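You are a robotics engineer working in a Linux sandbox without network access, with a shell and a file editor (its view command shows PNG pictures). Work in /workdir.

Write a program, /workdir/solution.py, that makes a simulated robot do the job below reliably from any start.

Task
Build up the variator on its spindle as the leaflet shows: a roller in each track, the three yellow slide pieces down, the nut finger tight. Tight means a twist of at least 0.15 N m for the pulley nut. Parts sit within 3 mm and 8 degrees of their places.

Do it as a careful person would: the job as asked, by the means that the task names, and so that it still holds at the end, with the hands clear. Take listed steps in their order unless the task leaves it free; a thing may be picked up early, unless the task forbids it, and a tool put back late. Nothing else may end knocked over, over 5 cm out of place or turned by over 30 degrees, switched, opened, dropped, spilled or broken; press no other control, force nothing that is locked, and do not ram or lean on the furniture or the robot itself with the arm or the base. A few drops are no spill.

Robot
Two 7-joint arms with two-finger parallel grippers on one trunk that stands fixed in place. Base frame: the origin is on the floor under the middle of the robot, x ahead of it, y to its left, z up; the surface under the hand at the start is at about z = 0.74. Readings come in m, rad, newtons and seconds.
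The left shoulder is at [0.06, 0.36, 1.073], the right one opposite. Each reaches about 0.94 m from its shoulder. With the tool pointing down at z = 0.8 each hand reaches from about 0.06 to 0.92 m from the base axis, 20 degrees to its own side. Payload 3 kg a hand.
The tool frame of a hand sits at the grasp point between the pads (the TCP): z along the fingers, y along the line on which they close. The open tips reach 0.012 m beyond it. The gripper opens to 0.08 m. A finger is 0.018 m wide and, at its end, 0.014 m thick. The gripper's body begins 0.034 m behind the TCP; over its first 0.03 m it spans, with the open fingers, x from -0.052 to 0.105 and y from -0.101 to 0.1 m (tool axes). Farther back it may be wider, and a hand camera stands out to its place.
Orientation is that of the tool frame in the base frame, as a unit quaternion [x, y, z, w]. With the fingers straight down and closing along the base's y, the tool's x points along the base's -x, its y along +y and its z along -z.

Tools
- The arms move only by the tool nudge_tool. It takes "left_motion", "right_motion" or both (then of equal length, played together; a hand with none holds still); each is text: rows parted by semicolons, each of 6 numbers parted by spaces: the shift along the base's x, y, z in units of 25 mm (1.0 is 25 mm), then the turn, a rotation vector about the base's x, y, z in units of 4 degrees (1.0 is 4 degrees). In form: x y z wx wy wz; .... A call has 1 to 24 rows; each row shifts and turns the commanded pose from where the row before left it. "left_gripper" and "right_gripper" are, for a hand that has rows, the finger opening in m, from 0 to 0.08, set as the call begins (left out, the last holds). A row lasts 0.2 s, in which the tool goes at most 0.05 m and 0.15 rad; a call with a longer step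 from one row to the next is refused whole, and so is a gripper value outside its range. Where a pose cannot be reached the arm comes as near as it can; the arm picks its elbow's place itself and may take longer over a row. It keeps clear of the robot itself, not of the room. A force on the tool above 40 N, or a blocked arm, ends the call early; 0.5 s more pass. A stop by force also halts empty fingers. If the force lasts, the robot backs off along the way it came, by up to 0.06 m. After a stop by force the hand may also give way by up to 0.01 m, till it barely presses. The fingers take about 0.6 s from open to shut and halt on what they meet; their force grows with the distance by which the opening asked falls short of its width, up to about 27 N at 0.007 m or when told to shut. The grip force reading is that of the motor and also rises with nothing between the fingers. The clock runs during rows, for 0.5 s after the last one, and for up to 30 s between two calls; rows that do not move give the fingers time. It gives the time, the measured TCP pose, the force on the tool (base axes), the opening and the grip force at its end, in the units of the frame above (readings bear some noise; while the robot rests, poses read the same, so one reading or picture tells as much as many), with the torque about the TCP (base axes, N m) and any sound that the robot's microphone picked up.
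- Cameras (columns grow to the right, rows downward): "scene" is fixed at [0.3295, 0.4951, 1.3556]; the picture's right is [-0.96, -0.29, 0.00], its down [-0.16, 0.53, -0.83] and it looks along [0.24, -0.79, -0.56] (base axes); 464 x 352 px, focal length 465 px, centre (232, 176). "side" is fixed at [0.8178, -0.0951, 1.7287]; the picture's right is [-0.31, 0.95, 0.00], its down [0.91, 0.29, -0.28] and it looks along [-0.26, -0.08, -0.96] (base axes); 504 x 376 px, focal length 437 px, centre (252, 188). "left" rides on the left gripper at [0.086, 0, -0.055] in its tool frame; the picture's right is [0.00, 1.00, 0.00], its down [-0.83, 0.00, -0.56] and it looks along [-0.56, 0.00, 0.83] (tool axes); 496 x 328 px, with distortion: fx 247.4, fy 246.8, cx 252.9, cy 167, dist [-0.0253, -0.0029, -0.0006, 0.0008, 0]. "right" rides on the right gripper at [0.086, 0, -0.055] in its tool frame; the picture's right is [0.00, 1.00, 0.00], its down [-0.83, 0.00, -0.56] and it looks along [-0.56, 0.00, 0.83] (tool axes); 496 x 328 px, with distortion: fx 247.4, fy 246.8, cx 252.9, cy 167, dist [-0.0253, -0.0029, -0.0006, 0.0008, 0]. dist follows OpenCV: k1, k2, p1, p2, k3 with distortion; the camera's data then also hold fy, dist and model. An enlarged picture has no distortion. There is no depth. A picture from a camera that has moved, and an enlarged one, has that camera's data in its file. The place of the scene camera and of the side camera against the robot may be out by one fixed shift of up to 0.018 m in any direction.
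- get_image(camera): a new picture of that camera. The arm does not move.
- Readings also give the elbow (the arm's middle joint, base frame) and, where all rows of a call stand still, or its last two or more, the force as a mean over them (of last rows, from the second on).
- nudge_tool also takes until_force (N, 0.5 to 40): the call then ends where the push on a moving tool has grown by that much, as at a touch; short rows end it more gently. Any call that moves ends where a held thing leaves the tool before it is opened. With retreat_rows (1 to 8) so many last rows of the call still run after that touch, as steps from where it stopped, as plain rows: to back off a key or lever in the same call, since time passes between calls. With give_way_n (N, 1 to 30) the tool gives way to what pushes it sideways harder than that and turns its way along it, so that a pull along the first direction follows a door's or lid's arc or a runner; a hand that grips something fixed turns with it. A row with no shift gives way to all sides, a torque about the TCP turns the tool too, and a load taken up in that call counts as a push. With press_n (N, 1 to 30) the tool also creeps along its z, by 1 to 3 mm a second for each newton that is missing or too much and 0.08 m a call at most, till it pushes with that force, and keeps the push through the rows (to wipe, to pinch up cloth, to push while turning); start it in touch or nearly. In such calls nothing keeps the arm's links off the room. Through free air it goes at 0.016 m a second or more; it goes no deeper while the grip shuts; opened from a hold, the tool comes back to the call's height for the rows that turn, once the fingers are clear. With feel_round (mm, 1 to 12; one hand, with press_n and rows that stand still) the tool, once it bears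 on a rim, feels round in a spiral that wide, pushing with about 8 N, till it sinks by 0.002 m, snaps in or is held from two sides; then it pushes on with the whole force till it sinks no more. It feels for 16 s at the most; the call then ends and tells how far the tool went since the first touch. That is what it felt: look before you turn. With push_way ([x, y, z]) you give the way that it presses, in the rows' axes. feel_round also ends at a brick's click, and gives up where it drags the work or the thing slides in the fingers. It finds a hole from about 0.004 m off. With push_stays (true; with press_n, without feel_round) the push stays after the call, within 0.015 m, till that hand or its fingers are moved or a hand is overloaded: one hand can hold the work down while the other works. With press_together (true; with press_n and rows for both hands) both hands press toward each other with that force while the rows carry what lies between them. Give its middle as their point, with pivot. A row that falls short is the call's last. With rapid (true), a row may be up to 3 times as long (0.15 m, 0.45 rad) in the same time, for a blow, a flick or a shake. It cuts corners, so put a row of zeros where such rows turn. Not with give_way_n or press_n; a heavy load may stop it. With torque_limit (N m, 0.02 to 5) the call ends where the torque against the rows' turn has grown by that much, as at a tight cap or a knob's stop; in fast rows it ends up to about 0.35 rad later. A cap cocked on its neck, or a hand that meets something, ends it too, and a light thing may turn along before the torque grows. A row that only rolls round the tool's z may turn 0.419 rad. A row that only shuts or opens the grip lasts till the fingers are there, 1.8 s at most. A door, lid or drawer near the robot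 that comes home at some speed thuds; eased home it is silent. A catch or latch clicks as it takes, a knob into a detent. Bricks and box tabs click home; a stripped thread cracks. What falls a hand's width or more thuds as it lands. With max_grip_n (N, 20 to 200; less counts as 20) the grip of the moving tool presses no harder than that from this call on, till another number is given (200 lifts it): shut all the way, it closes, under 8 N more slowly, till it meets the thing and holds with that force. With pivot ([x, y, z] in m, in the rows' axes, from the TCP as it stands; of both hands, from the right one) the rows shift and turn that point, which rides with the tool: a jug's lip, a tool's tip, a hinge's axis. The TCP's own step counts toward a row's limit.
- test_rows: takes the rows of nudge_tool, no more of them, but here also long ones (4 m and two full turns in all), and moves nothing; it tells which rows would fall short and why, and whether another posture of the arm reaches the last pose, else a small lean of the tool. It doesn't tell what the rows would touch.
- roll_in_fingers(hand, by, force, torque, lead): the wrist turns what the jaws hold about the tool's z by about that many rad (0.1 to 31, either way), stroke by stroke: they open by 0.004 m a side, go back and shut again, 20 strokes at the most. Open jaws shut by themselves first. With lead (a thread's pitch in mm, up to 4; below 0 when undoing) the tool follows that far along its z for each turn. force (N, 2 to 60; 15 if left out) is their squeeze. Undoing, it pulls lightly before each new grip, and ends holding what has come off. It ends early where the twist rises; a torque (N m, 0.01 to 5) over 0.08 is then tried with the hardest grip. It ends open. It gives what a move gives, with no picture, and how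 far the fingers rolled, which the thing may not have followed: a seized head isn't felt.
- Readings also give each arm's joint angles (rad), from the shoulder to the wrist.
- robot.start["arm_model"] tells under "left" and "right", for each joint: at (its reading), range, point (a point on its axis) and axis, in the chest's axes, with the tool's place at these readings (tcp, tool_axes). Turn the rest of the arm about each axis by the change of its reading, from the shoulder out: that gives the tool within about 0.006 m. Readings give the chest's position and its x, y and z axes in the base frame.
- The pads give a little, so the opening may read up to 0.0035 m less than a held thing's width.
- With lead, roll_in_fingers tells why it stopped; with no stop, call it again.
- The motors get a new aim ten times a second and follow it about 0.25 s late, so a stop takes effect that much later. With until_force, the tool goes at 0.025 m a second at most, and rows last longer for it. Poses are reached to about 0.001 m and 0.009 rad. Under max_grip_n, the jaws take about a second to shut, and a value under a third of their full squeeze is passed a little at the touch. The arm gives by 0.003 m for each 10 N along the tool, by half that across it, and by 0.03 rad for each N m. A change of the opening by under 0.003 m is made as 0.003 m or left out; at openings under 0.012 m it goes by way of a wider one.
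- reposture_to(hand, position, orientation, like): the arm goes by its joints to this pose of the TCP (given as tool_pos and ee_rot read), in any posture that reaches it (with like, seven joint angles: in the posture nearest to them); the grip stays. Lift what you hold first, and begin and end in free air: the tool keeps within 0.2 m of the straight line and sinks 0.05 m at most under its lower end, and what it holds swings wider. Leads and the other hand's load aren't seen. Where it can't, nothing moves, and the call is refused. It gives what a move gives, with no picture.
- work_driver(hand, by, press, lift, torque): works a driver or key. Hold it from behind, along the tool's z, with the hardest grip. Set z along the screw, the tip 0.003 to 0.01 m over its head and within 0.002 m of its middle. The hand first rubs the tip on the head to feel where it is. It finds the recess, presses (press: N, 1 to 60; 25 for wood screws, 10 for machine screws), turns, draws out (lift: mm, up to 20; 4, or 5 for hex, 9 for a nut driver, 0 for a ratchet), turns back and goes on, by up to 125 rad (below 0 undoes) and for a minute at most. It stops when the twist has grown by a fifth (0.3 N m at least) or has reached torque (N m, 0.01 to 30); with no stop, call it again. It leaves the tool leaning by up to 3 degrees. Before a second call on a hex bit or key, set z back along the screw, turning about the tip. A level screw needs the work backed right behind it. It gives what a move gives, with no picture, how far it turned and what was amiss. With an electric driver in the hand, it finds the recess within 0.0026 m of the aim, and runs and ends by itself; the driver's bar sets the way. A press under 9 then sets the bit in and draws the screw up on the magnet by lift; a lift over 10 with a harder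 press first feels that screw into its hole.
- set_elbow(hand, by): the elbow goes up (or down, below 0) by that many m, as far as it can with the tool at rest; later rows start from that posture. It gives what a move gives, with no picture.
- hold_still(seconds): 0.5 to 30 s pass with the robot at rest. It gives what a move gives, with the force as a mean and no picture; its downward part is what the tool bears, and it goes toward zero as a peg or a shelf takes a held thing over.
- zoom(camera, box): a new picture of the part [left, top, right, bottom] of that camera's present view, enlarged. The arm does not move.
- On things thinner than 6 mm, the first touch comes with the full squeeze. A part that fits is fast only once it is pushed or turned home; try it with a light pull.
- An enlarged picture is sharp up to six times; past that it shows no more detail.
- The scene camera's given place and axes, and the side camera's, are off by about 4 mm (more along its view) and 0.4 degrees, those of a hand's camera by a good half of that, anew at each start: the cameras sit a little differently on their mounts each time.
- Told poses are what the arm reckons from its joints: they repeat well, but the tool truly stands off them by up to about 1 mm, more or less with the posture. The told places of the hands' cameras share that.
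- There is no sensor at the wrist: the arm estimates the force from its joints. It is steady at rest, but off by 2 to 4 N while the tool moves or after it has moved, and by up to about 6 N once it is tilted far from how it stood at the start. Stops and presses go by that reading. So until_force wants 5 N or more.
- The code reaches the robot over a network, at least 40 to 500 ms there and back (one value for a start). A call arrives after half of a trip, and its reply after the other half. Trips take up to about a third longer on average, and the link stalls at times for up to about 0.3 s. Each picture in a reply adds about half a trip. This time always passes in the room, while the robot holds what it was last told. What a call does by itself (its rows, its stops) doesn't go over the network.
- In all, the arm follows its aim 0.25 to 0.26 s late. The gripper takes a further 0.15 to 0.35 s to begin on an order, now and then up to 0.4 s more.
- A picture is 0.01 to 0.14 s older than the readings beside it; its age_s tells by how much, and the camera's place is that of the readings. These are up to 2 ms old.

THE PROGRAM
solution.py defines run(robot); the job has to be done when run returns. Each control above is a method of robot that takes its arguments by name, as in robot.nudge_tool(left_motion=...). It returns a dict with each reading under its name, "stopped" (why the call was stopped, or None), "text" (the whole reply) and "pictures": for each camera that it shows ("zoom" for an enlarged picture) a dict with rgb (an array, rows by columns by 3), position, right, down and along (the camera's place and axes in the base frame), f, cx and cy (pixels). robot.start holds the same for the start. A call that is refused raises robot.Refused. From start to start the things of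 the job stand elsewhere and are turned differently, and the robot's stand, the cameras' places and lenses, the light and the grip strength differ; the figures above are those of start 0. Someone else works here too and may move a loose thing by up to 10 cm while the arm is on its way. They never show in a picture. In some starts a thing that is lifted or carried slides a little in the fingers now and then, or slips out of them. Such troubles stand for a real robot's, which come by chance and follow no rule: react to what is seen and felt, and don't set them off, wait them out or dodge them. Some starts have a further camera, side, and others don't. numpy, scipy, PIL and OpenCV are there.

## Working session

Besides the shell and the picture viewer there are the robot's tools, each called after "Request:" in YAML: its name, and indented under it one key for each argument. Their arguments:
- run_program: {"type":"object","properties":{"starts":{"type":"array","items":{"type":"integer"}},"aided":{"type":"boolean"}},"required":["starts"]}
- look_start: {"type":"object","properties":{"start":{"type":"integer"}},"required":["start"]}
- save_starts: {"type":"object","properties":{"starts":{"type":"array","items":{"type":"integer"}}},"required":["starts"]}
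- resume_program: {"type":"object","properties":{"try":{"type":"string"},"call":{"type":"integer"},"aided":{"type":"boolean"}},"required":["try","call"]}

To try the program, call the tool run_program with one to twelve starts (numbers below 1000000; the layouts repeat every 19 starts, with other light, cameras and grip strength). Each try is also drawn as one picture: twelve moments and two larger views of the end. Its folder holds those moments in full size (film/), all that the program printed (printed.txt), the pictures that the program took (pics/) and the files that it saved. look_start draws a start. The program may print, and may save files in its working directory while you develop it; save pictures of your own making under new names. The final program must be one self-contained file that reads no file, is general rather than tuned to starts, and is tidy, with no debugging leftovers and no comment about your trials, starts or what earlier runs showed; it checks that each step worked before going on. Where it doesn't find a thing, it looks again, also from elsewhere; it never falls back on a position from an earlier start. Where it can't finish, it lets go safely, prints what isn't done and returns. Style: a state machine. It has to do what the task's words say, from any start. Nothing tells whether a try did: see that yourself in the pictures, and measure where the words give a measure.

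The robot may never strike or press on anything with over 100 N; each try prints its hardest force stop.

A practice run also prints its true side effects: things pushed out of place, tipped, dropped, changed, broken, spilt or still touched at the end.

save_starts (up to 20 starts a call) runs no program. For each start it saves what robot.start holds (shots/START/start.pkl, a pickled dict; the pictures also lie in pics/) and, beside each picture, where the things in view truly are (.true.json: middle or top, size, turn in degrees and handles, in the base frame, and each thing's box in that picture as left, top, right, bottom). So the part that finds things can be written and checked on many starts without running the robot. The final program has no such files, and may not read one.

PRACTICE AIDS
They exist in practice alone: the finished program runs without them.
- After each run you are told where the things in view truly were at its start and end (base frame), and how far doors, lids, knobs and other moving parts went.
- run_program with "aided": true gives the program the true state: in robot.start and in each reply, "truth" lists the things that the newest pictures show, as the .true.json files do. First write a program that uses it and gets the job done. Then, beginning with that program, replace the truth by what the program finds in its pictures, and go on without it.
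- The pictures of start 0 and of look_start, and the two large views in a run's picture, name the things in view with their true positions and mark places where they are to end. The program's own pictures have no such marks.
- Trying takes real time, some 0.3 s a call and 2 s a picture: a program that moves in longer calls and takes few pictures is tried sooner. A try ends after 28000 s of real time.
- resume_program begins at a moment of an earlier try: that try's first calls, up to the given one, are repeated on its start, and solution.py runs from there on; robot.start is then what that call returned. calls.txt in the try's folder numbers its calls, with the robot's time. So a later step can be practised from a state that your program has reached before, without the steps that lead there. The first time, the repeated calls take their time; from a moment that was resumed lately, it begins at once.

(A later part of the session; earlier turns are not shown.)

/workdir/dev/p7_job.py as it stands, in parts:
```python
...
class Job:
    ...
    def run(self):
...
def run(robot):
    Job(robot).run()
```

Request:
run_program:
  starts: [22,38,39,40,42,43,45,46,48,49,50,51]

```text
start 22: the program ran to its end; ended at 980 s after 575 calls; force stops 0; side effects: none; picture: runs/041_start22/film.png
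truly, at the start (base frame, m): pulley boss middle [0.594, -0.47, 0.755], turned -22.0 degrees; sliding sheave middle [0.709, -0.395, 0.76], turned 160.0 degrees; roller weight middle [0.471, -0.07, 0.749], turned 136.0 degrees; roller weight middle [0.496, -0.233, 0.749], turned -82.0 degrees; roller weight middle [0.524, -0.175, 0.749], turned 137.0 degrees; roller weight middle [0.804, -0.021, 0.749], turned 101.0 degrees; roller weight middle [0.453, -0.236, 0.749], turned -49.0 degrees; roller weight middle [0.563, -0.145, 0.749], turned 97.0 degrees; ramp plate middle [0.564, -0.327, 0.754], turned -85.0 degrees; slide piece middle [0.53, -0.235, 0.748], turned -131.0 degrees; slide piece middle [0.794, -0.162, 0.748], turned -89.0 degrees; slide piece middle [0.478, -0.129, 0.748], turned -121.0 degrees; pulley washer middle [0.741, -0.197, 0.741], turned -57.0 degrees; pulley nut middle [0.539, -0.084, 0.747], turned 173.0 degrees; steel plate middle [0.49, 0.067, 0.751], turned -90.0 degrees; steel plate middle [0.615, 0.067, 0.751], turned -90.0 degrees
truly, at the end (base frame, m): pulley boss middle [0.633, -0.235, 0.785], turned 42.0 degrees; sliding sheave middle [0.633, -0.235, 0.79], turned 151.0 degrees; roller weight middle [0.633, -0.264, 0.79], turned 91.0 degrees; roller weight middle [0.609, -0.25, 0.79], turned -149.0 degrees; roller weight middle [0.657, -0.249, 0.79], turned 151.0 degrees; roller weight middle [0.609, -0.221, 0.79], turned 151.0 degrees; roller weight middle [0.657, -0.221, 0.79], turned 31.0 degrees; roller weight middle [0.633, -0.208, 0.79], turned 91.0 degrees; ramp plate middle [0.633, -0.235, 0.807], turned 150.0 degrees; slide piece middle [0.655, -0.273, 0.804], turned -60.0 degrees; slide piece middle [0.655, -0.197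, 0.804], turned 61.0 degrees; slide piece middle [0.589, -0.236, 0.804], turned -179.0 degrees; pulley washer middle [0.633, -0.235, 0.815], turned 157.0 degrees; pulley nut middle [0.633, -0.235, 0.823], turned 138.0 degrees; leaflet middle [0.948, -0.274, 0.873], turned -92.0 degrees; steel plate middle [0.615, 0.067, 0.751], turned -90.0 degrees
the variator is built up and the nut is tight

start 38: the program ran to its end; ended at 1009 s after 429 calls; force stops 0; side effects: none; picture: runs/041_start38/film.png
truly, at the start (base frame, m): pulley boss middle [0.536, -0.164, 0.755], turned -128.0 degrees; sliding sheave middle [0.694, -0.342, 0.76], turned -125.0 degrees; roller weight middle [0.762, -0.122, 0.749], turned -148.0 degrees; roller weight middle [0.757, -0.016, 0.749], turned -145.0 degrees; roller weight middle [0.832, 0.016, 0.749], turned 113.0 degrees; roller weight middle [0.509, -0.063, 0.749], turned -89.0 degrees; roller weight middle [0.488, 0.022, 0.749], turned 47.0 degrees; roller weight middle [0.712, -0.143, 0.749], turned -82.0 degrees; ramp plate middle [0.512, -0.415, 0.753], turned 12.0 degrees; slide piece middle [0.561, -0.083, 0.748], turned 138.0 degrees; slide piece middle [0.447, -0.186, 0.748], turned -133.0 degrees; slide piece middle [0.54, 0.039, 0.748], turned 37.0 degrees; pulley washer middle [0.771, -0.163, 0.747], turned -85.0 degrees; pulley nut middle [0.549, -0.223, 0.747], turned -29.0 degrees; steel plate middle [0.49, 0.117, 0.751], turned -90.0 degrees; clutch bolt middle [0.578, 0.223, 0.755], turned -90.0 degrees
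truly, at the end (base frame, m): pulley boss middle [0.633, -0.184, 0.785], turned -135.0 degrees; sliding sheave middle [0.633, -0.185, 0.79], turned -89.0 degrees; roller weight middle [0.634, -0.213, 0.79], turned 91.0 degrees; roller weight middle [0.658, -0.198, 0.79], turned 151.0 degrees; roller weight middle [0.609, -0.2, 0.79], turned -149.0 degrees; roller weight middle [0.632, -0.156, 0.79], turned -89.0 degrees; roller weight middle [0.657, -0.17, 0.79], turned 31.0 degrees; roller weight middle [0.608, -0.171, 0.79], turned -29.0 degrees; ramp plate middle [0.633, -0.185, 0.807], turned -90.0 degrees; slide piece middle [0.655, -0.223, 0.804], turned -59.0 degrees; slide piece middle [0.589, -0.185, 0.804], turned -179.0 degrees; slide piece middle [0.655, -0.146, 0.804], turned 61.0 degrees; pulley washer middle [0.633, -0.185, 0.815], turned -64.0 degrees; pulley nut middle [0.633, -0.185, 0.823], turned -17.0 degrees; leaflet middle [0.904, -0.232, 0.873], turned -90.0 degrees; steel plate middle [0.615, 0.117, 0.751], turned -90.0 degrees
the variator is built up and the nut is tight

start 39: the program ran to its end; ended at 964 s after 468 calls; force stops 0; side effects: none; picture: runs/041_start39/film.png
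truly, at the start (base frame, m): pulley boss middle [0.56, -0.129, 0.755], turned 164.0 degrees; sliding sheave middle [0.736, -0.396, 0.76], turned 99.0 degrees; roller weight middle [0.549, -0.3, 0.749], turned 146.0 degrees; roller weight middle [0.856, -0.445, 0.749], turned 58.0 degrees; roller weight middle [0.865, -0.221, 0.749], turned 33.0 degrees; roller weight middle [0.619, -0.183, 0.749], turned -141.0 degrees; roller weight middle [0.55, -0.224, 0.749], turned 158.0 degrees; roller weight middle [0.834, -0.173, 0.749], turned 100.0 degrees; ramp plate middle [0.551, -0.407, 0.757], turned -122.0 degrees; slide piece middle [0.616, -0.297, 0.748], turned 12.0 degrees; slide piece middle [0.738, -0.29, 0.748], turned -52.0 degrees; slide piece middle [0.603, -0.218, 0.748], turned 167.0 degrees; pulley washer middle [0.765, -0.155, 0.741], turned -71.0 degrees; pulley nut middle [0.854, -0.321, 0.747], turned -42.0 degrees; steel plate middle [0.54, 0.067, 0.751], turned -90.0 degrees; release bearing middle [0.54, 0.177, 0.745], turned -90.0 degrees
truly, at the end (base frame, m): pulley boss middle [0.683, -0.235, 0.785], turned 111.0 degrees; sliding sheave middle [0.682, -0.235, 0.79], turned 150.0 degrees; roller weight middle [0.682, -0.263, 0.79], turned 90.0 degrees; roller weight middle [0.659, -0.221, 0.79], turned 150.0 degrees; roller weight middle [0.707, -0.222, 0.79], turned 30.0 degrees; roller weight middle [0.658, -0.249, 0.79], turned -150.0 degrees; roller weight middle [0.707, -0.249, 0.79], turned 150.0 degrees; roller weight middle [0.683, -0.206, 0.79], turned 89.0 degrees; ramp plate middle [0.683, -0.235, 0.807], turned -91.0 degrees; slide piece middle [0.705, -0.197, 0.804], turned 59.0 degrees; slide piece middle [0.704, -0.273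, 0.804], turned -61.0 degrees; slide piece middle [0.638, -0.234, 0.804], turned 180.0 degrees; pulley washer middle [0.684, -0.235, 0.815], turned 39.0 degrees; pulley nut middle [0.683, -0.235, 0.823], turned -43.0 degrees; steel plate middle [0.665, 0.067, 0.751], turned -90.0 degrees; leaflet middle [1.006, -0.29, 0.873], turned -91.0 degrees
the variator is built up and the nut is tight

start 40: the program ran to its end; ended at 823 s after 403 calls; force stops 0; side effects: none; picture: runs/041_start40/film.png
truly, at the start (base frame, m): pulley boss middle [0.536, -0.338, 0.755], turned 43.0 degrees; sliding sheave middle [0.642, -0.411, 0.76], turned 102.0 degrees; roller weight middle [0.364, -0.213, 0.749], turned 152.0 degrees; roller weight middle [0.657, -0.172, 0.749], turned -58.0 degrees; roller weight middle [0.365, -0.28, 0.749], turned -120.0 degrees; roller weight middle [0.422, -0.186, 0.749], turned -159.0 degrees; roller weight middle [0.403, -0.271, 0.749], turned 157.0 degrees; roller weight middle [0.409, -0.23, 0.749], turned 129.0 degrees; ramp plate middle [0.383, -0.451, 0.754], turned -118.0 degrees; slide piece middle [0.439, -0.092, 0.748], turned -114.0 degrees; slide piece middle [0.658, -0.098, 0.748], turned -63.0 degrees; slide piece middle [0.337, -0.087, 0.748], turned 161.0 degrees; pulley washer middle [0.688, -0.276, 0.741], turned -85.0 degrees; pulley nut middle [0.51, -0.424, 0.747], turned 31.0 degrees; steel plate middle [0.515, 0.067, 0.751], turned -90.0 degrees; steel plate middle [0.39, 0.067, 0.751], turned -90.0 degrees
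truly, at the end (base frame, m): pulley boss middle [0.533, -0.235, 0.785], turned 95.0 degrees; sliding sheave middle [0.533, -0.235, 0.79], turned 147.0 degrees; roller weight middle [0.557, -0.25, 0.79], turned 147.0 degrees; roller weight middle [0.508, -0.248, 0.79], turned -153.0 degrees; roller weight middle [0.535, -0.208, 0.79], turned -93.0 degrees; roller weight middle [0.558, -0.223, 0.79], turned -153.0 degrees; roller weight middle [0.532, -0.263, 0.79], turned 87.0 degrees; roller weight middle [0.51, -0.22, 0.79], turned 147.0 degrees; ramp plate middle [0.533, -0.235, 0.807], turned 146.0 degrees; slide piece middle [0.489, -0.233, 0.804], turned 177.0 degrees; slide piece middle [0.557, -0.199, 0.804], turned 57.0 degrees; slide piece middle [0.553, -0.275, 0.804], turned -63.0 degrees; pulley washer middle [0.532, -0.235, 0.815], turned -89.0 degrees; pulley nut middle [0.533, -0.235, 0.823], turned 37.0 degrees; friction plate middle [0.391, 0.293, 0.752], turned -90.0 degrees; leaflet middle [0.834, -0.189, 0.873], turned -88.0 degrees
the variator is built up and the nut is tight

start 42: the program ran to its end; ended at 900 s after 475 calls; force stops 0; side effects: none; picture: runs/041_start42/film.png
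truly, at the start (base frame, m): pulley boss middle [0.398, -0.084, 0.755], turned -124.0 degrees; sliding sheave middle [0.539, -0.445, 0.76], turned 90.0 degrees; roller weight middle [0.609, -0.238, 0.749], turned 148.0 degrees; roller weight middle [0.443, -0.242, 0.749], turned -39.0 degrees; roller weight middle [0.699, -0.335, 0.749], turned 165.0 degrees; roller weight middle [0.349, -0.309, 0.749], turned 30.0 degrees; roller weight middle [0.344, -0.355, 0.749], turned 175.0 degrees; roller weight middle [0.413, -0.205, 0.749], turned 172.0 degrees; ramp plate middle [0.38, -0.503, 0.753], turned -86.0 degrees; slide piece middle [0.376, -0.247, 0.748], turned 142.0 degrees; slide piece middle [0.686, -0.25, 0.748], turned 50.0 degrees; slide piece middle [0.524, -0.197, 0.748], turned 10.0 degrees; pulley washer middle [0.63, -0.407, 0.741], turned -111.0 degrees; pulley nut middle [0.629, -0.316, 0.747], turned 115.0 degrees; steel plate middle [0.39, 0.017, 0.751], turned -90.0 degrees; steel plate middle [0.515, 0.017, 0.751], turned -90.0 degrees
truly, at the end (base frame, m): pulley boss middle [0.533, -0.285, 0.785], turned 161.0 degrees; sliding sheave middle [0.533, -0.284, 0.79], turned 150.0 degrees; roller weight middle [0.533, -0.313, 0.79], turned 90.0 degrees; roller weight middle [0.508, -0.298, 0.79], turned -149.0 degrees; roller weight middle [0.557, -0.271, 0.79], turned -150.0 degrees; roller weight middle [0.509, -0.27, 0.79], turned 150.0 degrees; roller weight middle [0.533, -0.256, 0.79], turned -91.0 degrees; roller weight middle [0.557, -0.298, 0.79], turned 150.0 degrees; ramp plate middle [0.533, -0.285, 0.807], turned 29.0 degrees; slide piece middle [0.489, -0.284, 0.804], turned 180.0 degrees; slide piece middle [0.555, -0.247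, 0.804], turned 60.0 degrees; slide piece middle [0.554, -0.323, 0.804], turned -61.0 degrees; pulley washer middle [0.533, -0.285, 0.815], turned -25.0 degrees; pulley nut middle [0.533, -0.285, 0.823], turned 75.0 degrees; friction plate middle [0.391, 0.243, 0.752], turned -90.0 degrees; lifter plate middle [0.388, 0.354, 0.753], turned -90.0 degrees
the variator is built up and the nut is tight

start 43: the program ran to its end; ended at 954 s after 449 calls; force stops 0; side effects: none; picture: runs/041_start43/film.png
truly, at the start (base frame, m): pulley boss middle [0.516, -0.055, 0.755], turned 163.0 degrees; sliding sheave middle [0.65, -0.43, 0.76], turned -14.0 degrees; roller weight middle [0.561, 0.03, 0.749], turned 122.0 degrees; roller weight middle [0.703, -0.302, 0.749], turned -23.0 degrees; roller weight middle [0.751, -0.089, 0.749], turned -7.0 degrees; roller weight middle [0.696, -0.117, 0.749], turned -151.0 degrees; roller weight middle [0.554, -0.069, 0.749], turned 101.0 degrees; roller weight middle [0.776, -0.126, 0.749], turned -55.0 degrees; ramp plate middle [0.494, -0.211, 0.747], turned -157.0 degrees; slide piece middle [0.785, -0.292, 0.748], turned 24.0 degrees; slide piece middle [0.644, -0.086, 0.748], turned -169.0 degrees; slide piece middle [0.428, -0.112, 0.748], turned -154.0 degrees; pulley washer middle [0.764, -0.193, 0.741], turned -107.0 degrees; pulley nut middle [0.741, -0.257, 0.747], turned -118.0 degrees; steel plate middle [0.49, 0.117, 0.751], turned -90.0 degrees; steel plate middle [0.615, 0.117, 0.751], turned -90.0 degrees
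truly, at the end (base frame, m): pulley boss middle [0.633, -0.184, 0.785], turned 177.0 degrees; sliding sheave middle [0.633, -0.184, 0.79], turned 25.0 degrees; roller weight middle [0.636, -0.156, 0.79], turned -96.0 degrees; roller weight middle [0.656, -0.2, 0.79], turned -35.0 degrees; roller weight middle [0.659, -0.173, 0.79], turned 25.0 degrees; roller weight middle [0.607, -0.196, 0.79], turned -155.0 degrees; roller weight middle [0.611, -0.168, 0.79], turned 145.0 degrees; roller weight middle [0.63, -0.213, 0.79], turned 86.0 degrees; ramp plate middle [0.633, -0.185, 0.807], turned 144.0 degrees; slide piece middle [0.659, -0.149, 0.804], turned 54.0 degrees; slide piece middle [0.651, -0.225, 0.804], turned -66.0 degrees; slide piece middle [0.589, -0.18, 0.804], turned 174.0 degrees; pulley washer middle [0.632, -0.185, 0.815], turned 132.0 degrees; pulley nut middle [0.633, -0.185, 0.823], turned 103.0 degrees; leaflet middle [0.932, -0.115, 0.873], turned -87.0 degrees; steel plate middle [0.615, 0.117, 0.751], turned -90.0 degrees
the variator is built up and the nut is tight

start 45: the program ran to its end; ended at 1000 s after 625 calls; force stops 1, the hardest at 40 N; side effects: none; picture: runs/041_start45/film.png
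truly, at the start (base frame, m): pulley boss middle [0.411, -0.23, 0.755], turned -143.0 degrees; sliding sheave middle [0.661, -0.434, 0.76], turned 134.0 degrees; roller weight middle [0.709, -0.186, 0.749], turned -87.0 degrees; roller weight middle [0.584, -0.122, 0.749], turned 72.0 degrees; roller weight middle [0.563, -0.201, 0.749], turned -31.0 degrees; roller weight middle [0.481, -0.174, 0.749], turned -109.0 degrees; roller weight middle [0.473, -0.12, 0.749], turned 83.0 degrees; roller weight middle [0.702, -0.113, 0.749], turned 110.0 degrees; ramp plate middle [0.474, -0.481, 0.756], turned -177.0 degrees; slide piece middle [0.667, -0.212, 0.748], turned 126.0 degrees; slide piece middle [0.665, -0.278, 0.748], turned 10.0 degrees; slide piece middle [0.473, -0.249, 0.748], turned -2.0 degrees; pulley washer middle [0.703, -0.256, 0.748], turned -91.0 degrees; pulley nut middle [0.397, -0.166, 0.747], turned -76.0 degrees; steel plate middle [0.44, 0.017, 0.751], turned -90.0 degrees; release bearing middle [0.44, 0.127, 0.745], turned -90.0 degrees
truly, at the end (base frame, m): pulley boss middle [0.583, -0.285, 0.785], turned 155.0 degrees; sliding sheave middle [0.583, -0.285, 0.79], turned 148.0 degrees; roller weight middle [0.607, -0.271, 0.79], turned -152.0 degrees; roller weight middle [0.607, -0.3, 0.79], turned -32.0 degrees; roller weight middle [0.581, -0.313, 0.79], turned -92.0 degrees; roller weight middle [0.558, -0.298, 0.79], turned -152.0 degrees; roller weight middle [0.584, -0.256, 0.79], turned 88.0 degrees; roller weight middle [0.559, -0.27, 0.79], turned 148.0 degrees; ramp plate middle [0.583, -0.285, 0.807], turned -92.0 degrees; slide piece middle [0.606, -0.248, 0.804], turned 58.0 degrees; slide piece middle [0.539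, -0.283, 0.804], turned 178.0 degrees; slide piece middle [0.603, -0.324, 0.804], turned -62.0 degrees; pulley washer middle [0.583, -0.285, 0.815], turned -144.0 degrees; pulley nut middle [0.583, -0.285, 0.823], turned -44.0 degrees; friction plate middle [0.441, 0.243, 0.752], turned -90.0 degrees; leaflet middle [0.892, -0.275, 0.873], turned -88.0 degrees
the variator is built up and the nut is tight

start 46: the program ran to its end; ended at 931 s after 429 calls; force stops 0; side effects: none; picture: runs/041_start46/film.png
truly, at the start (base frame, m): pulley boss middle [0.756, -0.143, 0.755], turned -60.0 degrees; sliding sheave middle [0.67, -0.514, 0.76], turned 133.0 degrees; roller weight middle [0.53, -0.183, 0.749], turned 109.0 degrees; roller weight middle [0.45, -0.275, 0.749], turned 25.0 degrees; roller weight middle [0.614, -0.218, 0.749], turned 90.0 degrees; roller weight middle [0.756, -0.344, 0.749], turned -14.0 degrees; roller weight middle [0.489, -0.366, 0.749], turned 134.0 degrees; roller weight middle [0.531, -0.26, 0.749], turned -80.0 degrees; ramp plate middle [0.491, -0.537, 0.747], turned 70.0 degrees; slide piece middle [0.802, -0.236, 0.748], turned -153.0 degrees; slide piece middle [0.539, -0.329, 0.748], turned -21.0 degrees; slide piece middle [0.722, -0.309, 0.748], turned 48.0 degrees; pulley washer middle [0.731, -0.235, 0.741], turned -119.0 degrees; pulley nut middle [0.457, -0.171, 0.747], turned 145.0 degrees; steel plate middle [0.49, 0.017, 0.751], turned -90.0 degrees; release bearing middle [0.49, 0.127, 0.745], turned -90.0 degrees
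truly, at the end (base frame, m): pulley boss middle [0.633, -0.285, 0.785], turned -20.0 degrees; sliding sheave middle [0.633, -0.285, 0.79], turned 152.0 degrees; roller weight middle [0.633, -0.257, 0.79], turned 92.0 degrees; roller weight middle [0.657, -0.27, 0.79], turned 32.0 degrees; roller weight middle [0.61, -0.301, 0.79], turned 32.0 degrees; roller weight middle [0.658, -0.299, 0.79], turned -28.0 degrees; roller weight middle [0.635, -0.313, 0.79], turned 92.0 degrees; roller weight middle [0.609, -0.272, 0.79], turned 152.0 degrees; ramp plate middle [0.633, -0.285, 0.807], turned 152.0 degrees; slide piece middle [0.589, -0.286, 0.804], turned -178.0 degrees; slide piece middle [0.657, -0.323, 0.804], turned -58.0 degrees; slide piece middle [0.654, -0.246, 0.804], turned 62.0 degrees; pulley washer middle [0.633, -0.285, 0.815], turned -164.0 degrees; pulley nut middle [0.633, -0.285, 0.823], turned 76.0 degrees; steel plate middle [0.615, 0.017, 0.751], turned -90.0 degrees; leaflet middle [0.954, -0.352, 0.873], turned -86.0 degrees
the variator is built up and the nut is tight

start 48: the program ran to its end; ended at 1062 s after 467 calls; force stops 0; side effects: none; picture: runs/041_start48/film.png
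truly, at the start (base frame, m): pulley boss middle [0.3, -0.263, 0.755], turned -4.0 degrees; sliding sheave middle [0.591, -0.353, 0.76], turned -46.0 degrees; roller weight middle [0.352, -0.21, 0.749], turned -98.0 degrees; roller weight middle [0.442, -0.305, 0.749], turned 73.0 degrees; roller weight middle [0.334, -0.043, 0.749], turned -24.0 degrees; roller weight middle [0.561, -0.091, 0.749], turned 59.0 degrees; roller weight middle [0.372, -0.095, 0.749], turned 25.0 degrees; roller weight middle [0.317, 0.011, 0.749], turned 151.0 degrees; ramp plate middle [0.365, -0.452, 0.747], turned -167.0 degrees; slide piece middle [0.624, -0.199, 0.748], turned 50.0 degrees; slide piece middle [0.278, -0.161, 0.748], turned 70.0 degrees; slide piece middle [0.545, -0.228, 0.748], turned 74.0 degrees; pulley washer middle [0.588, -0.143, 0.741], turned -104.0 degrees; pulley nut middle [0.398, -0.047, 0.747], turned 25.0 degrees; steel plate middle [0.465, 0.117, 0.751], turned -90.0 degrees; steel plate middle [0.34, 0.117, 0.751], turned -90.0 degrees
truly, at the end (base frame, m): pulley boss middle [0.483, -0.185, 0.785], turned 44.0 degrees; sliding sheave middle [0.482, -0.185, 0.79], turned -94.0 degrees; roller weight middle [0.459, -0.169, 0.79], turned -34.0 degrees; roller weight middle [0.508, -0.173, 0.79], turned -154.0 degrees; roller weight middle [0.505, -0.2, 0.79], turned -34.0 degrees; roller weight middle [0.485, -0.157, 0.79], turned 86.0 degrees; roller weight middle [0.457, -0.197, 0.79], turned -154.0 degrees; roller weight middle [0.481, -0.212, 0.79], turned 86.0 degrees; ramp plate middle [0.483, -0.185, 0.807], turned 145.0 degrees; slide piece middle [0.438, -0.181, 0.804], turned 175.0 degrees; slide piece middle [0.508, -0.148,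 0.804], turned 56.0 degrees; slide piece middle [0.502, -0.224, 0.804], turned -65.0 degrees; pulley washer middle [0.483, -0.185, 0.815], turned 113.0 degrees; pulley nut middle [0.483, -0.185, 0.823], turned 39.0 degrees; friction plate middle [0.341, 0.343, 0.752], turned -90.0 degrees; release bearing middle [0.34, 0.227, 0.745], turned -90.0 degrees
the variator is built up and the nut is tight

start 49: the program ran to its end; ended at 892 s after 395 calls; force stops 0; side effects: none; picture: runs/041_start49/film.png
truly, at the start (base frame, m): pulley boss middle [0.471, -0.404, 0.757], turned 180.0 degrees; sliding sheave middle [0.664, -0.462, 0.76], turned -159.0 degrees; roller weight middle [0.712, -0.154, 0.749], turned 146.0 degrees; roller weight middle [0.678, -0.346, 0.749], turned 158.0 degrees; roller weight middle [0.49, -0.229, 0.749], turned 34.0 degrees; roller weight middle [0.445, -0.269, 0.749], turned -142.0 degrees; roller weight middle [0.533, -0.191, 0.749], turned 62.0 degrees; roller weight middle [0.735, -0.075, 0.749], turned -143.0 degrees; ramp plate middle [0.421, -0.495, 0.754], turned -176.0 degrees; slide piece middle [0.488, -0.169, 0.748], turned -4.0 degrees; slide piece middle [0.493, -0.303, 0.748], turned -128.0 degrees; slide piece middle [0.4, -0.071, 0.748], turned 161.0 degrees; pulley washer middle [0.728, -0.195, 0.741], turned -96.0 degrees; pulley nut middle [0.725, -0.326, 0.747], turned -80.0 degrees; steel plate middle [0.565, 0.017, 0.751], turned -90.0 degrees; clutch bolt middle [0.628, 0.123, 0.755], turned -90.0 degrees
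truly, at the end (base frame, m): pulley boss middle [0.583, -0.285, 0.785], turned 98.0 degrees; sliding sheave middle [0.583, -0.285, 0.79], turned -88.0 degrees; roller weight middle [0.584, -0.313, 0.79], turned 92.0 degrees; roller weight middle [0.558, -0.271, 0.79], turned 152.0 degrees; roller weight middle [0.581, -0.256, 0.79], turned 91.0 degrees; roller weight middle [0.607, -0.27, 0.79], turned -148.0 degrees; roller weight middle [0.559, -0.3, 0.79], turned 33.0 degrees; roller weight middle [0.607, -0.298, 0.79], turned 152.0 degrees; ramp plate middle [0.583, -0.285, 0.807], turned 151.0 degrees; slide piece middle [0.606, -0.323, 0.804], turned -58.0 degrees; slide piece middle [0.539, -0.286, 0.804], turned -179.0 degrees; slide piece middle [0.604, -0.246, 0.804], turned 62.0 degrees; pulley washer middle [0.582, -0.285, 0.815], turned -94.0 degrees; pulley nut middle [0.583, -0.285, 0.823], turned -46.0 degrees; friction plate middle [0.441, 0.243, 0.752], turned -90.0 degrees; leaflet middle [0.903, -0.313, 0.873], turned -85.0 degrees
the variator is built up and the nut is tight

start 50: the program ran to its end; ended at 992 s after 516 calls; force stops 0; side effects: none; picture: runs/041_start50/film.png
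truly, at the start (base frame, m): pulley boss middle [0.463, -0.004, 0.755], turned 12.0 degrees; sliding sheave middle [0.69, -0.358, 0.76], turned 118.0 degrees; roller weight middle [0.507, -0.085, 0.749], turned -119.0 degrees; roller weight middle [0.401, -0.152, 0.749], turned 135.0 degrees; roller weight middle [0.759, -0.059, 0.749], turned -9.0 degrees; roller weight middle [0.709, -0.064, 0.749], turned -40.0 degrees; roller weight middle [0.662, -0.246, 0.749], turned -26.0 degrees; roller weight middle [0.628, -0.1, 0.749], turned 170.0 degrees; ramp plate middle [0.503, -0.412, 0.753], turned 1.0 degrees; slide piece middle [0.385, -0.31, 0.748], turned 82.0 degrees; slide piece middle [0.481, -0.25, 0.748], turned -121.0 degrees; slide piece middle [0.454, -0.07, 0.748], turned -37.0 degrees; pulley washer middle [0.713, -0.17, 0.749], turned -94.0 degrees; pulley nut middle [0.557, -0.303, 0.747], turned 159.0 degrees; steel plate middle [0.44, 0.117, 0.751], turned -90.0 degrees; steel plate middle [0.565, 0.117, 0.751], turned -90.0 degrees
truly, at the end (base frame, m): pulley boss middle [0.583, -0.184, 0.785], turned -88.0 degrees; sliding sheave middle [0.583, -0.185, 0.79], turned 27.0 degrees; roller weight middle [0.557, -0.198, 0.79], turned -152.0 degrees; roller weight middle [0.582, -0.213, 0.79], turned 88.0 degrees; roller weight middle [0.583, -0.157, 0.79], turned 87.0 degrees; roller weight middle [0.607, -0.199, 0.79], turned -32.0 degrees; roller weight middle [0.56, -0.169, 0.79], turned -32.0 degrees; roller weight middle [0.608, -0.172, 0.79], turned -152.0 degrees; ramp plate middle [0.583, -0.185, 0.807], turned 27.0 degrees; slide piece middle [0.539, -0.182, 0.804], turned 177.0 degrees; slide piece middle [0.607, -0.148,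 0.804], turned 57.0 degrees; slide piece middle [0.603, -0.224, 0.804], turned -63.0 degrees; pulley washer middle [0.583, -0.185, 0.815], turned -60.0 degrees; pulley nut middle [0.583, -0.185, 0.823], turned 95.0 degrees; leaflet middle [0.894, -0.193, 0.873], turned -89.0 degrees; friction plate middle [0.441, 0.343, 0.752], turned -90.0 degrees
the variator is built up and the nut is tight

start 51: the program ran to its end; ended at 930 s after 481 calls; force stops 0; side effects: none; picture: runs/041_start51/film.png
truly, at the start (base frame, m): pulley boss middle [0.329, -0.067, 0.755], turned 171.0 degrees; sliding sheave middle [0.59, -0.376, 0.76], turned -60.0 degrees; roller weight middle [0.585, -0.103, 0.749], turned -142.0 degrees; roller weight middle [0.354, -0.023, 0.749], turned 79.0 degrees; roller weight middle [0.632, -0.045, 0.749], turned 149.0 degrees; roller weight middle [0.64, -0.217, 0.749], turned -162.0 degrees; roller weight middle [0.491, -0.1, 0.749], turned -135.0 degrees; roller weight middle [0.392, -0.018, 0.749], turned -131.0 degrees; ramp plate middle [0.413, -0.282, 0.754], turned -139.0 degrees; slide piece middle [0.433, 0.014, 0.748], turned -93.0 degrees; slide piece middle [0.309, -0.195, 0.748], turned 28.0 degrees; slide piece middle [0.313, -0.108, 0.748], turned 9.0 degrees; pulley washer middle [0.583, -0.229, 0.741], turned -118.0 degrees; pulley nut middle [0.36, -0.152, 0.747], turned -23.0 degrees; steel plate middle [0.59, 0.117, 0.751], turned -90.0 degrees; clutch bolt middle [0.578, 0.223, 0.755], turned -90.0 degrees
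truly, at the end (base frame, m): pulley boss middle [0.483, -0.185, 0.785], turned 170.0 degrees; sliding sheave middle [0.483, -0.185, 0.79], turned 31.0 degrees; roller weight middle [0.459, -0.171, 0.79], turned 151.0 degrees; roller weight middle [0.507, -0.171, 0.79], turned 31.0 degrees; roller weight middle [0.483, -0.213, 0.79], turned 91.0 degrees; roller weight middle [0.507, -0.198, 0.79], turned 151.0 degrees; roller weight middle [0.483, -0.157, 0.79], turned 91.0 degrees; roller weight middle [0.459, -0.2, 0.79], turned -149.0 degrees; ramp plate middle [0.483, -0.185, 0.807], turned 150.0 degrees; slide piece middle [0.438, -0.185, 0.804], turned -180.0 degrees; slide piece middle [0.505, -0.147, 0.804], turned 61.0 degrees; slide piece middle [0.505, -0.223, 0.804], turned -59.0 degrees; pulley washer middle [0.483, -0.185, 0.815], turned -94.0 degrees; pulley nut middle [0.483, -0.185, 0.823], turned -17.0 degrees; release bearing middle [0.34, 0.227, 0.745], turned -90.0 degrees; steel plate middle [0.34, 0.117, 0.751], turned -90.0 degrees
the variator is built up and the nut is tight
```

```bash
cd /workdir/dev; cat > ev2.sh <<'E'
#!/bin/bash
# ev2.sh run... : only the out-of-the-ordinary events
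for r in "$@"; do echo -n "$r: "; grep -h "DROP\|TILT\|>> \|STOP\|EXC\|SOUND\|press_home\|survey \[[^]]" /workdir/runs/$r/log.txt | grep -v "fitted the\|variator is\|aside\|tightened" | sed 's/^ *\([0-9]*\) *[0-9]* */\1 /; s/  */ /g; s/>> //; s/ in the fingers//; s/ the / /g; s/\(survey \[[^]]*\]\).*/\1/' | cut -c1-100 | tr '\n' '|'; echo " aside=$(grep -c aside /workdir/runs/$r/log.txt) rolls=$(grep -c '  roll' /workdir/runs/$r/log.txt) turns=$(grep -c '  turn' /workdir/runs/$r/log.txt)"; done
E
chmod +x ev2.sh; ./ev2.sh $(cd ../runs; ls -d 041*); grep -B7 -A3 "limit at" ../runs/041_start45/log.txt | cut -c1-260 | sed 's/  */ /g'
```

```text
041_start22: 533 survey ['slide piece']|638 take: slide piece is not between fingers|689 survey ['slide piece']| aside=6 rolls=3 turns=1
041_start38:  aside=4 rolls=3 turns=1
041_start39: 233 check: roller does not sit right|237 choose press_home |700 take: hand met something above washer| aside=5 rolls=3 turns=1
041_start40: 795 STOP nudge_tool stopped in row 5 (right hand): torque grew by amount asked; commanded pose is no| aside=2 rolls=4 turns=2
041_start42: 122 take: roller is not between fingers| aside=3 rolls=3 turns=1
041_start43: 122 survey ['roller']|298 take: roller is not between fingers| aside=2 rolls=3 turns=1
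041_start45: 146 STOP nudge_tool stopped in row 1 (right hand): force on tool passed its limit at 40 N (the readi|152 fit: sliding sheave does not show|418 fit: part left fingers|674 fit: part left fingers|700 survey ['nut']|776 survey ['nut']| aside=7 rolls=3 turns=1
041_start46:  aside=4 rolls=3 turns=1
041_start48:  aside=7 rolls=3 turns=1
041_start49:  aside=2 rolls=3 turns=1
041_start50: 96 survey ['nut']|320 take: roller is not between fingers|905 STOP nudge_tool stopped in row 5 (right hand): torque grew by amount asked; commanded pose is no|925 STOP nudge_tool stopped in row 3 (right hand): torque grew by amount asked; commanded pose is no|948 STOP nudge_tool stopped in row 3 (right hand): torque grew by amount asked; commanded pose is no| aside=4 rolls=6 turns=4
041_start51: 110 survey ['roller']|615 fit: part left fingers|641 approach: washer is not where it was| aside=3 rolls=3 turns=1
 119 43 in hand True 0.6 [-1.1 -0.1 0.4 0.4 -1.5 -0. ]
 127 44 let go at [-1.1 0.2 -1.9 -0.3 -0.1 0.1]
 127 44 >> set the washer aside
 127 44 choose approach ('sliding sheave', 0, 'direct', [660.0, -433.0, 776.0], 'yaw', 14, 'lean', 0)
 129 50 looks sliding sheave 0.61 True
 129 50 approach take [ 660.5 -434.7 739.8 0. 0. 44. ] True ('sliding sheave', 0, 'direct', [660.0, -435.0, 776.0], 'yaw', 14, 'lean', 0)
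 144 51 in hand True 0.62 [ 0.2 -0.4 0.1 0.1 0.2 -0. ]
 146 51 STOP nudge_tool stopped in row 1 (right hand): the force on the tool passed its limit at 40 N (the readings are from after the stop); the commanded pose is now the measured one [ 660.8 -434.4 773.8 -21.9 178.7 -0.4] 1, the hardest at 40 N
 146 51 taken 31.7
 152 53 in hand False 0.09 [0. 0. 0. 0. 0. 0.]
 152 53 >> fit: the sliding sheave does not show in the fingers
```

```bash
cd /workdir/dev; ls; wc -l p*.py dbg.py; cat build.sh; ls ../runs | tail -15
```

```text
build.sh
c1.py
c2.py
cal.py
cal2.py
dbg.py
dv.py
e1.py
e10.py
e2.py
e3.py
e4.py
e5.py
e6.py
e7.py
e8.py
e9.py
ed.py
ev.sh
ev2.sh
lg.sh
lib0.py
m1.py
m2.py
m3.py
m4.py
m5.py
mont.py
o1.py
o10.py
o11.py
o12.py
o13.py
o2.py
o3.py
o4.py
o5.py
o6.py
o7.py
o8.py
o9.py
off.py
old
old5
p1_geometry.py
p2_shapes.py
p3_seeing.py
p4_arm.py
p5_bench.py
p6_planner.py
p7_job.py
rs.py
stress.py
t1.py
t2.py
t3.py
vis.py
x1.py
x2.py
x3.py
   226 p1_geometry.py
   237 p2_shapes.py
   268 p3_seeing.py
   188 p4_arm.py
   269 p5_bench.py
   238 p6_planner.py
   538 p7_job.py
    85 dbg.py
  2049 total
#!/bin/bash
cd /workdir/dev
cat p1_geometry.py p2_shapes.py p3_seeing.py p4_arm.py p5_bench.py p6_planner.py p7_job.py $@ > ../solution.py
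python3 -c "import runpy; runpy.run_path('../solution.py')"; rm -f log.txt trace.txt fits.pkl
040_start35
040_start36
040_start37
041_start22
041_start38
041_start39
041_start40
041_start42
041_start43
041_start45
041_start46
041_start48
041_start49
041_start50
041_start51
```

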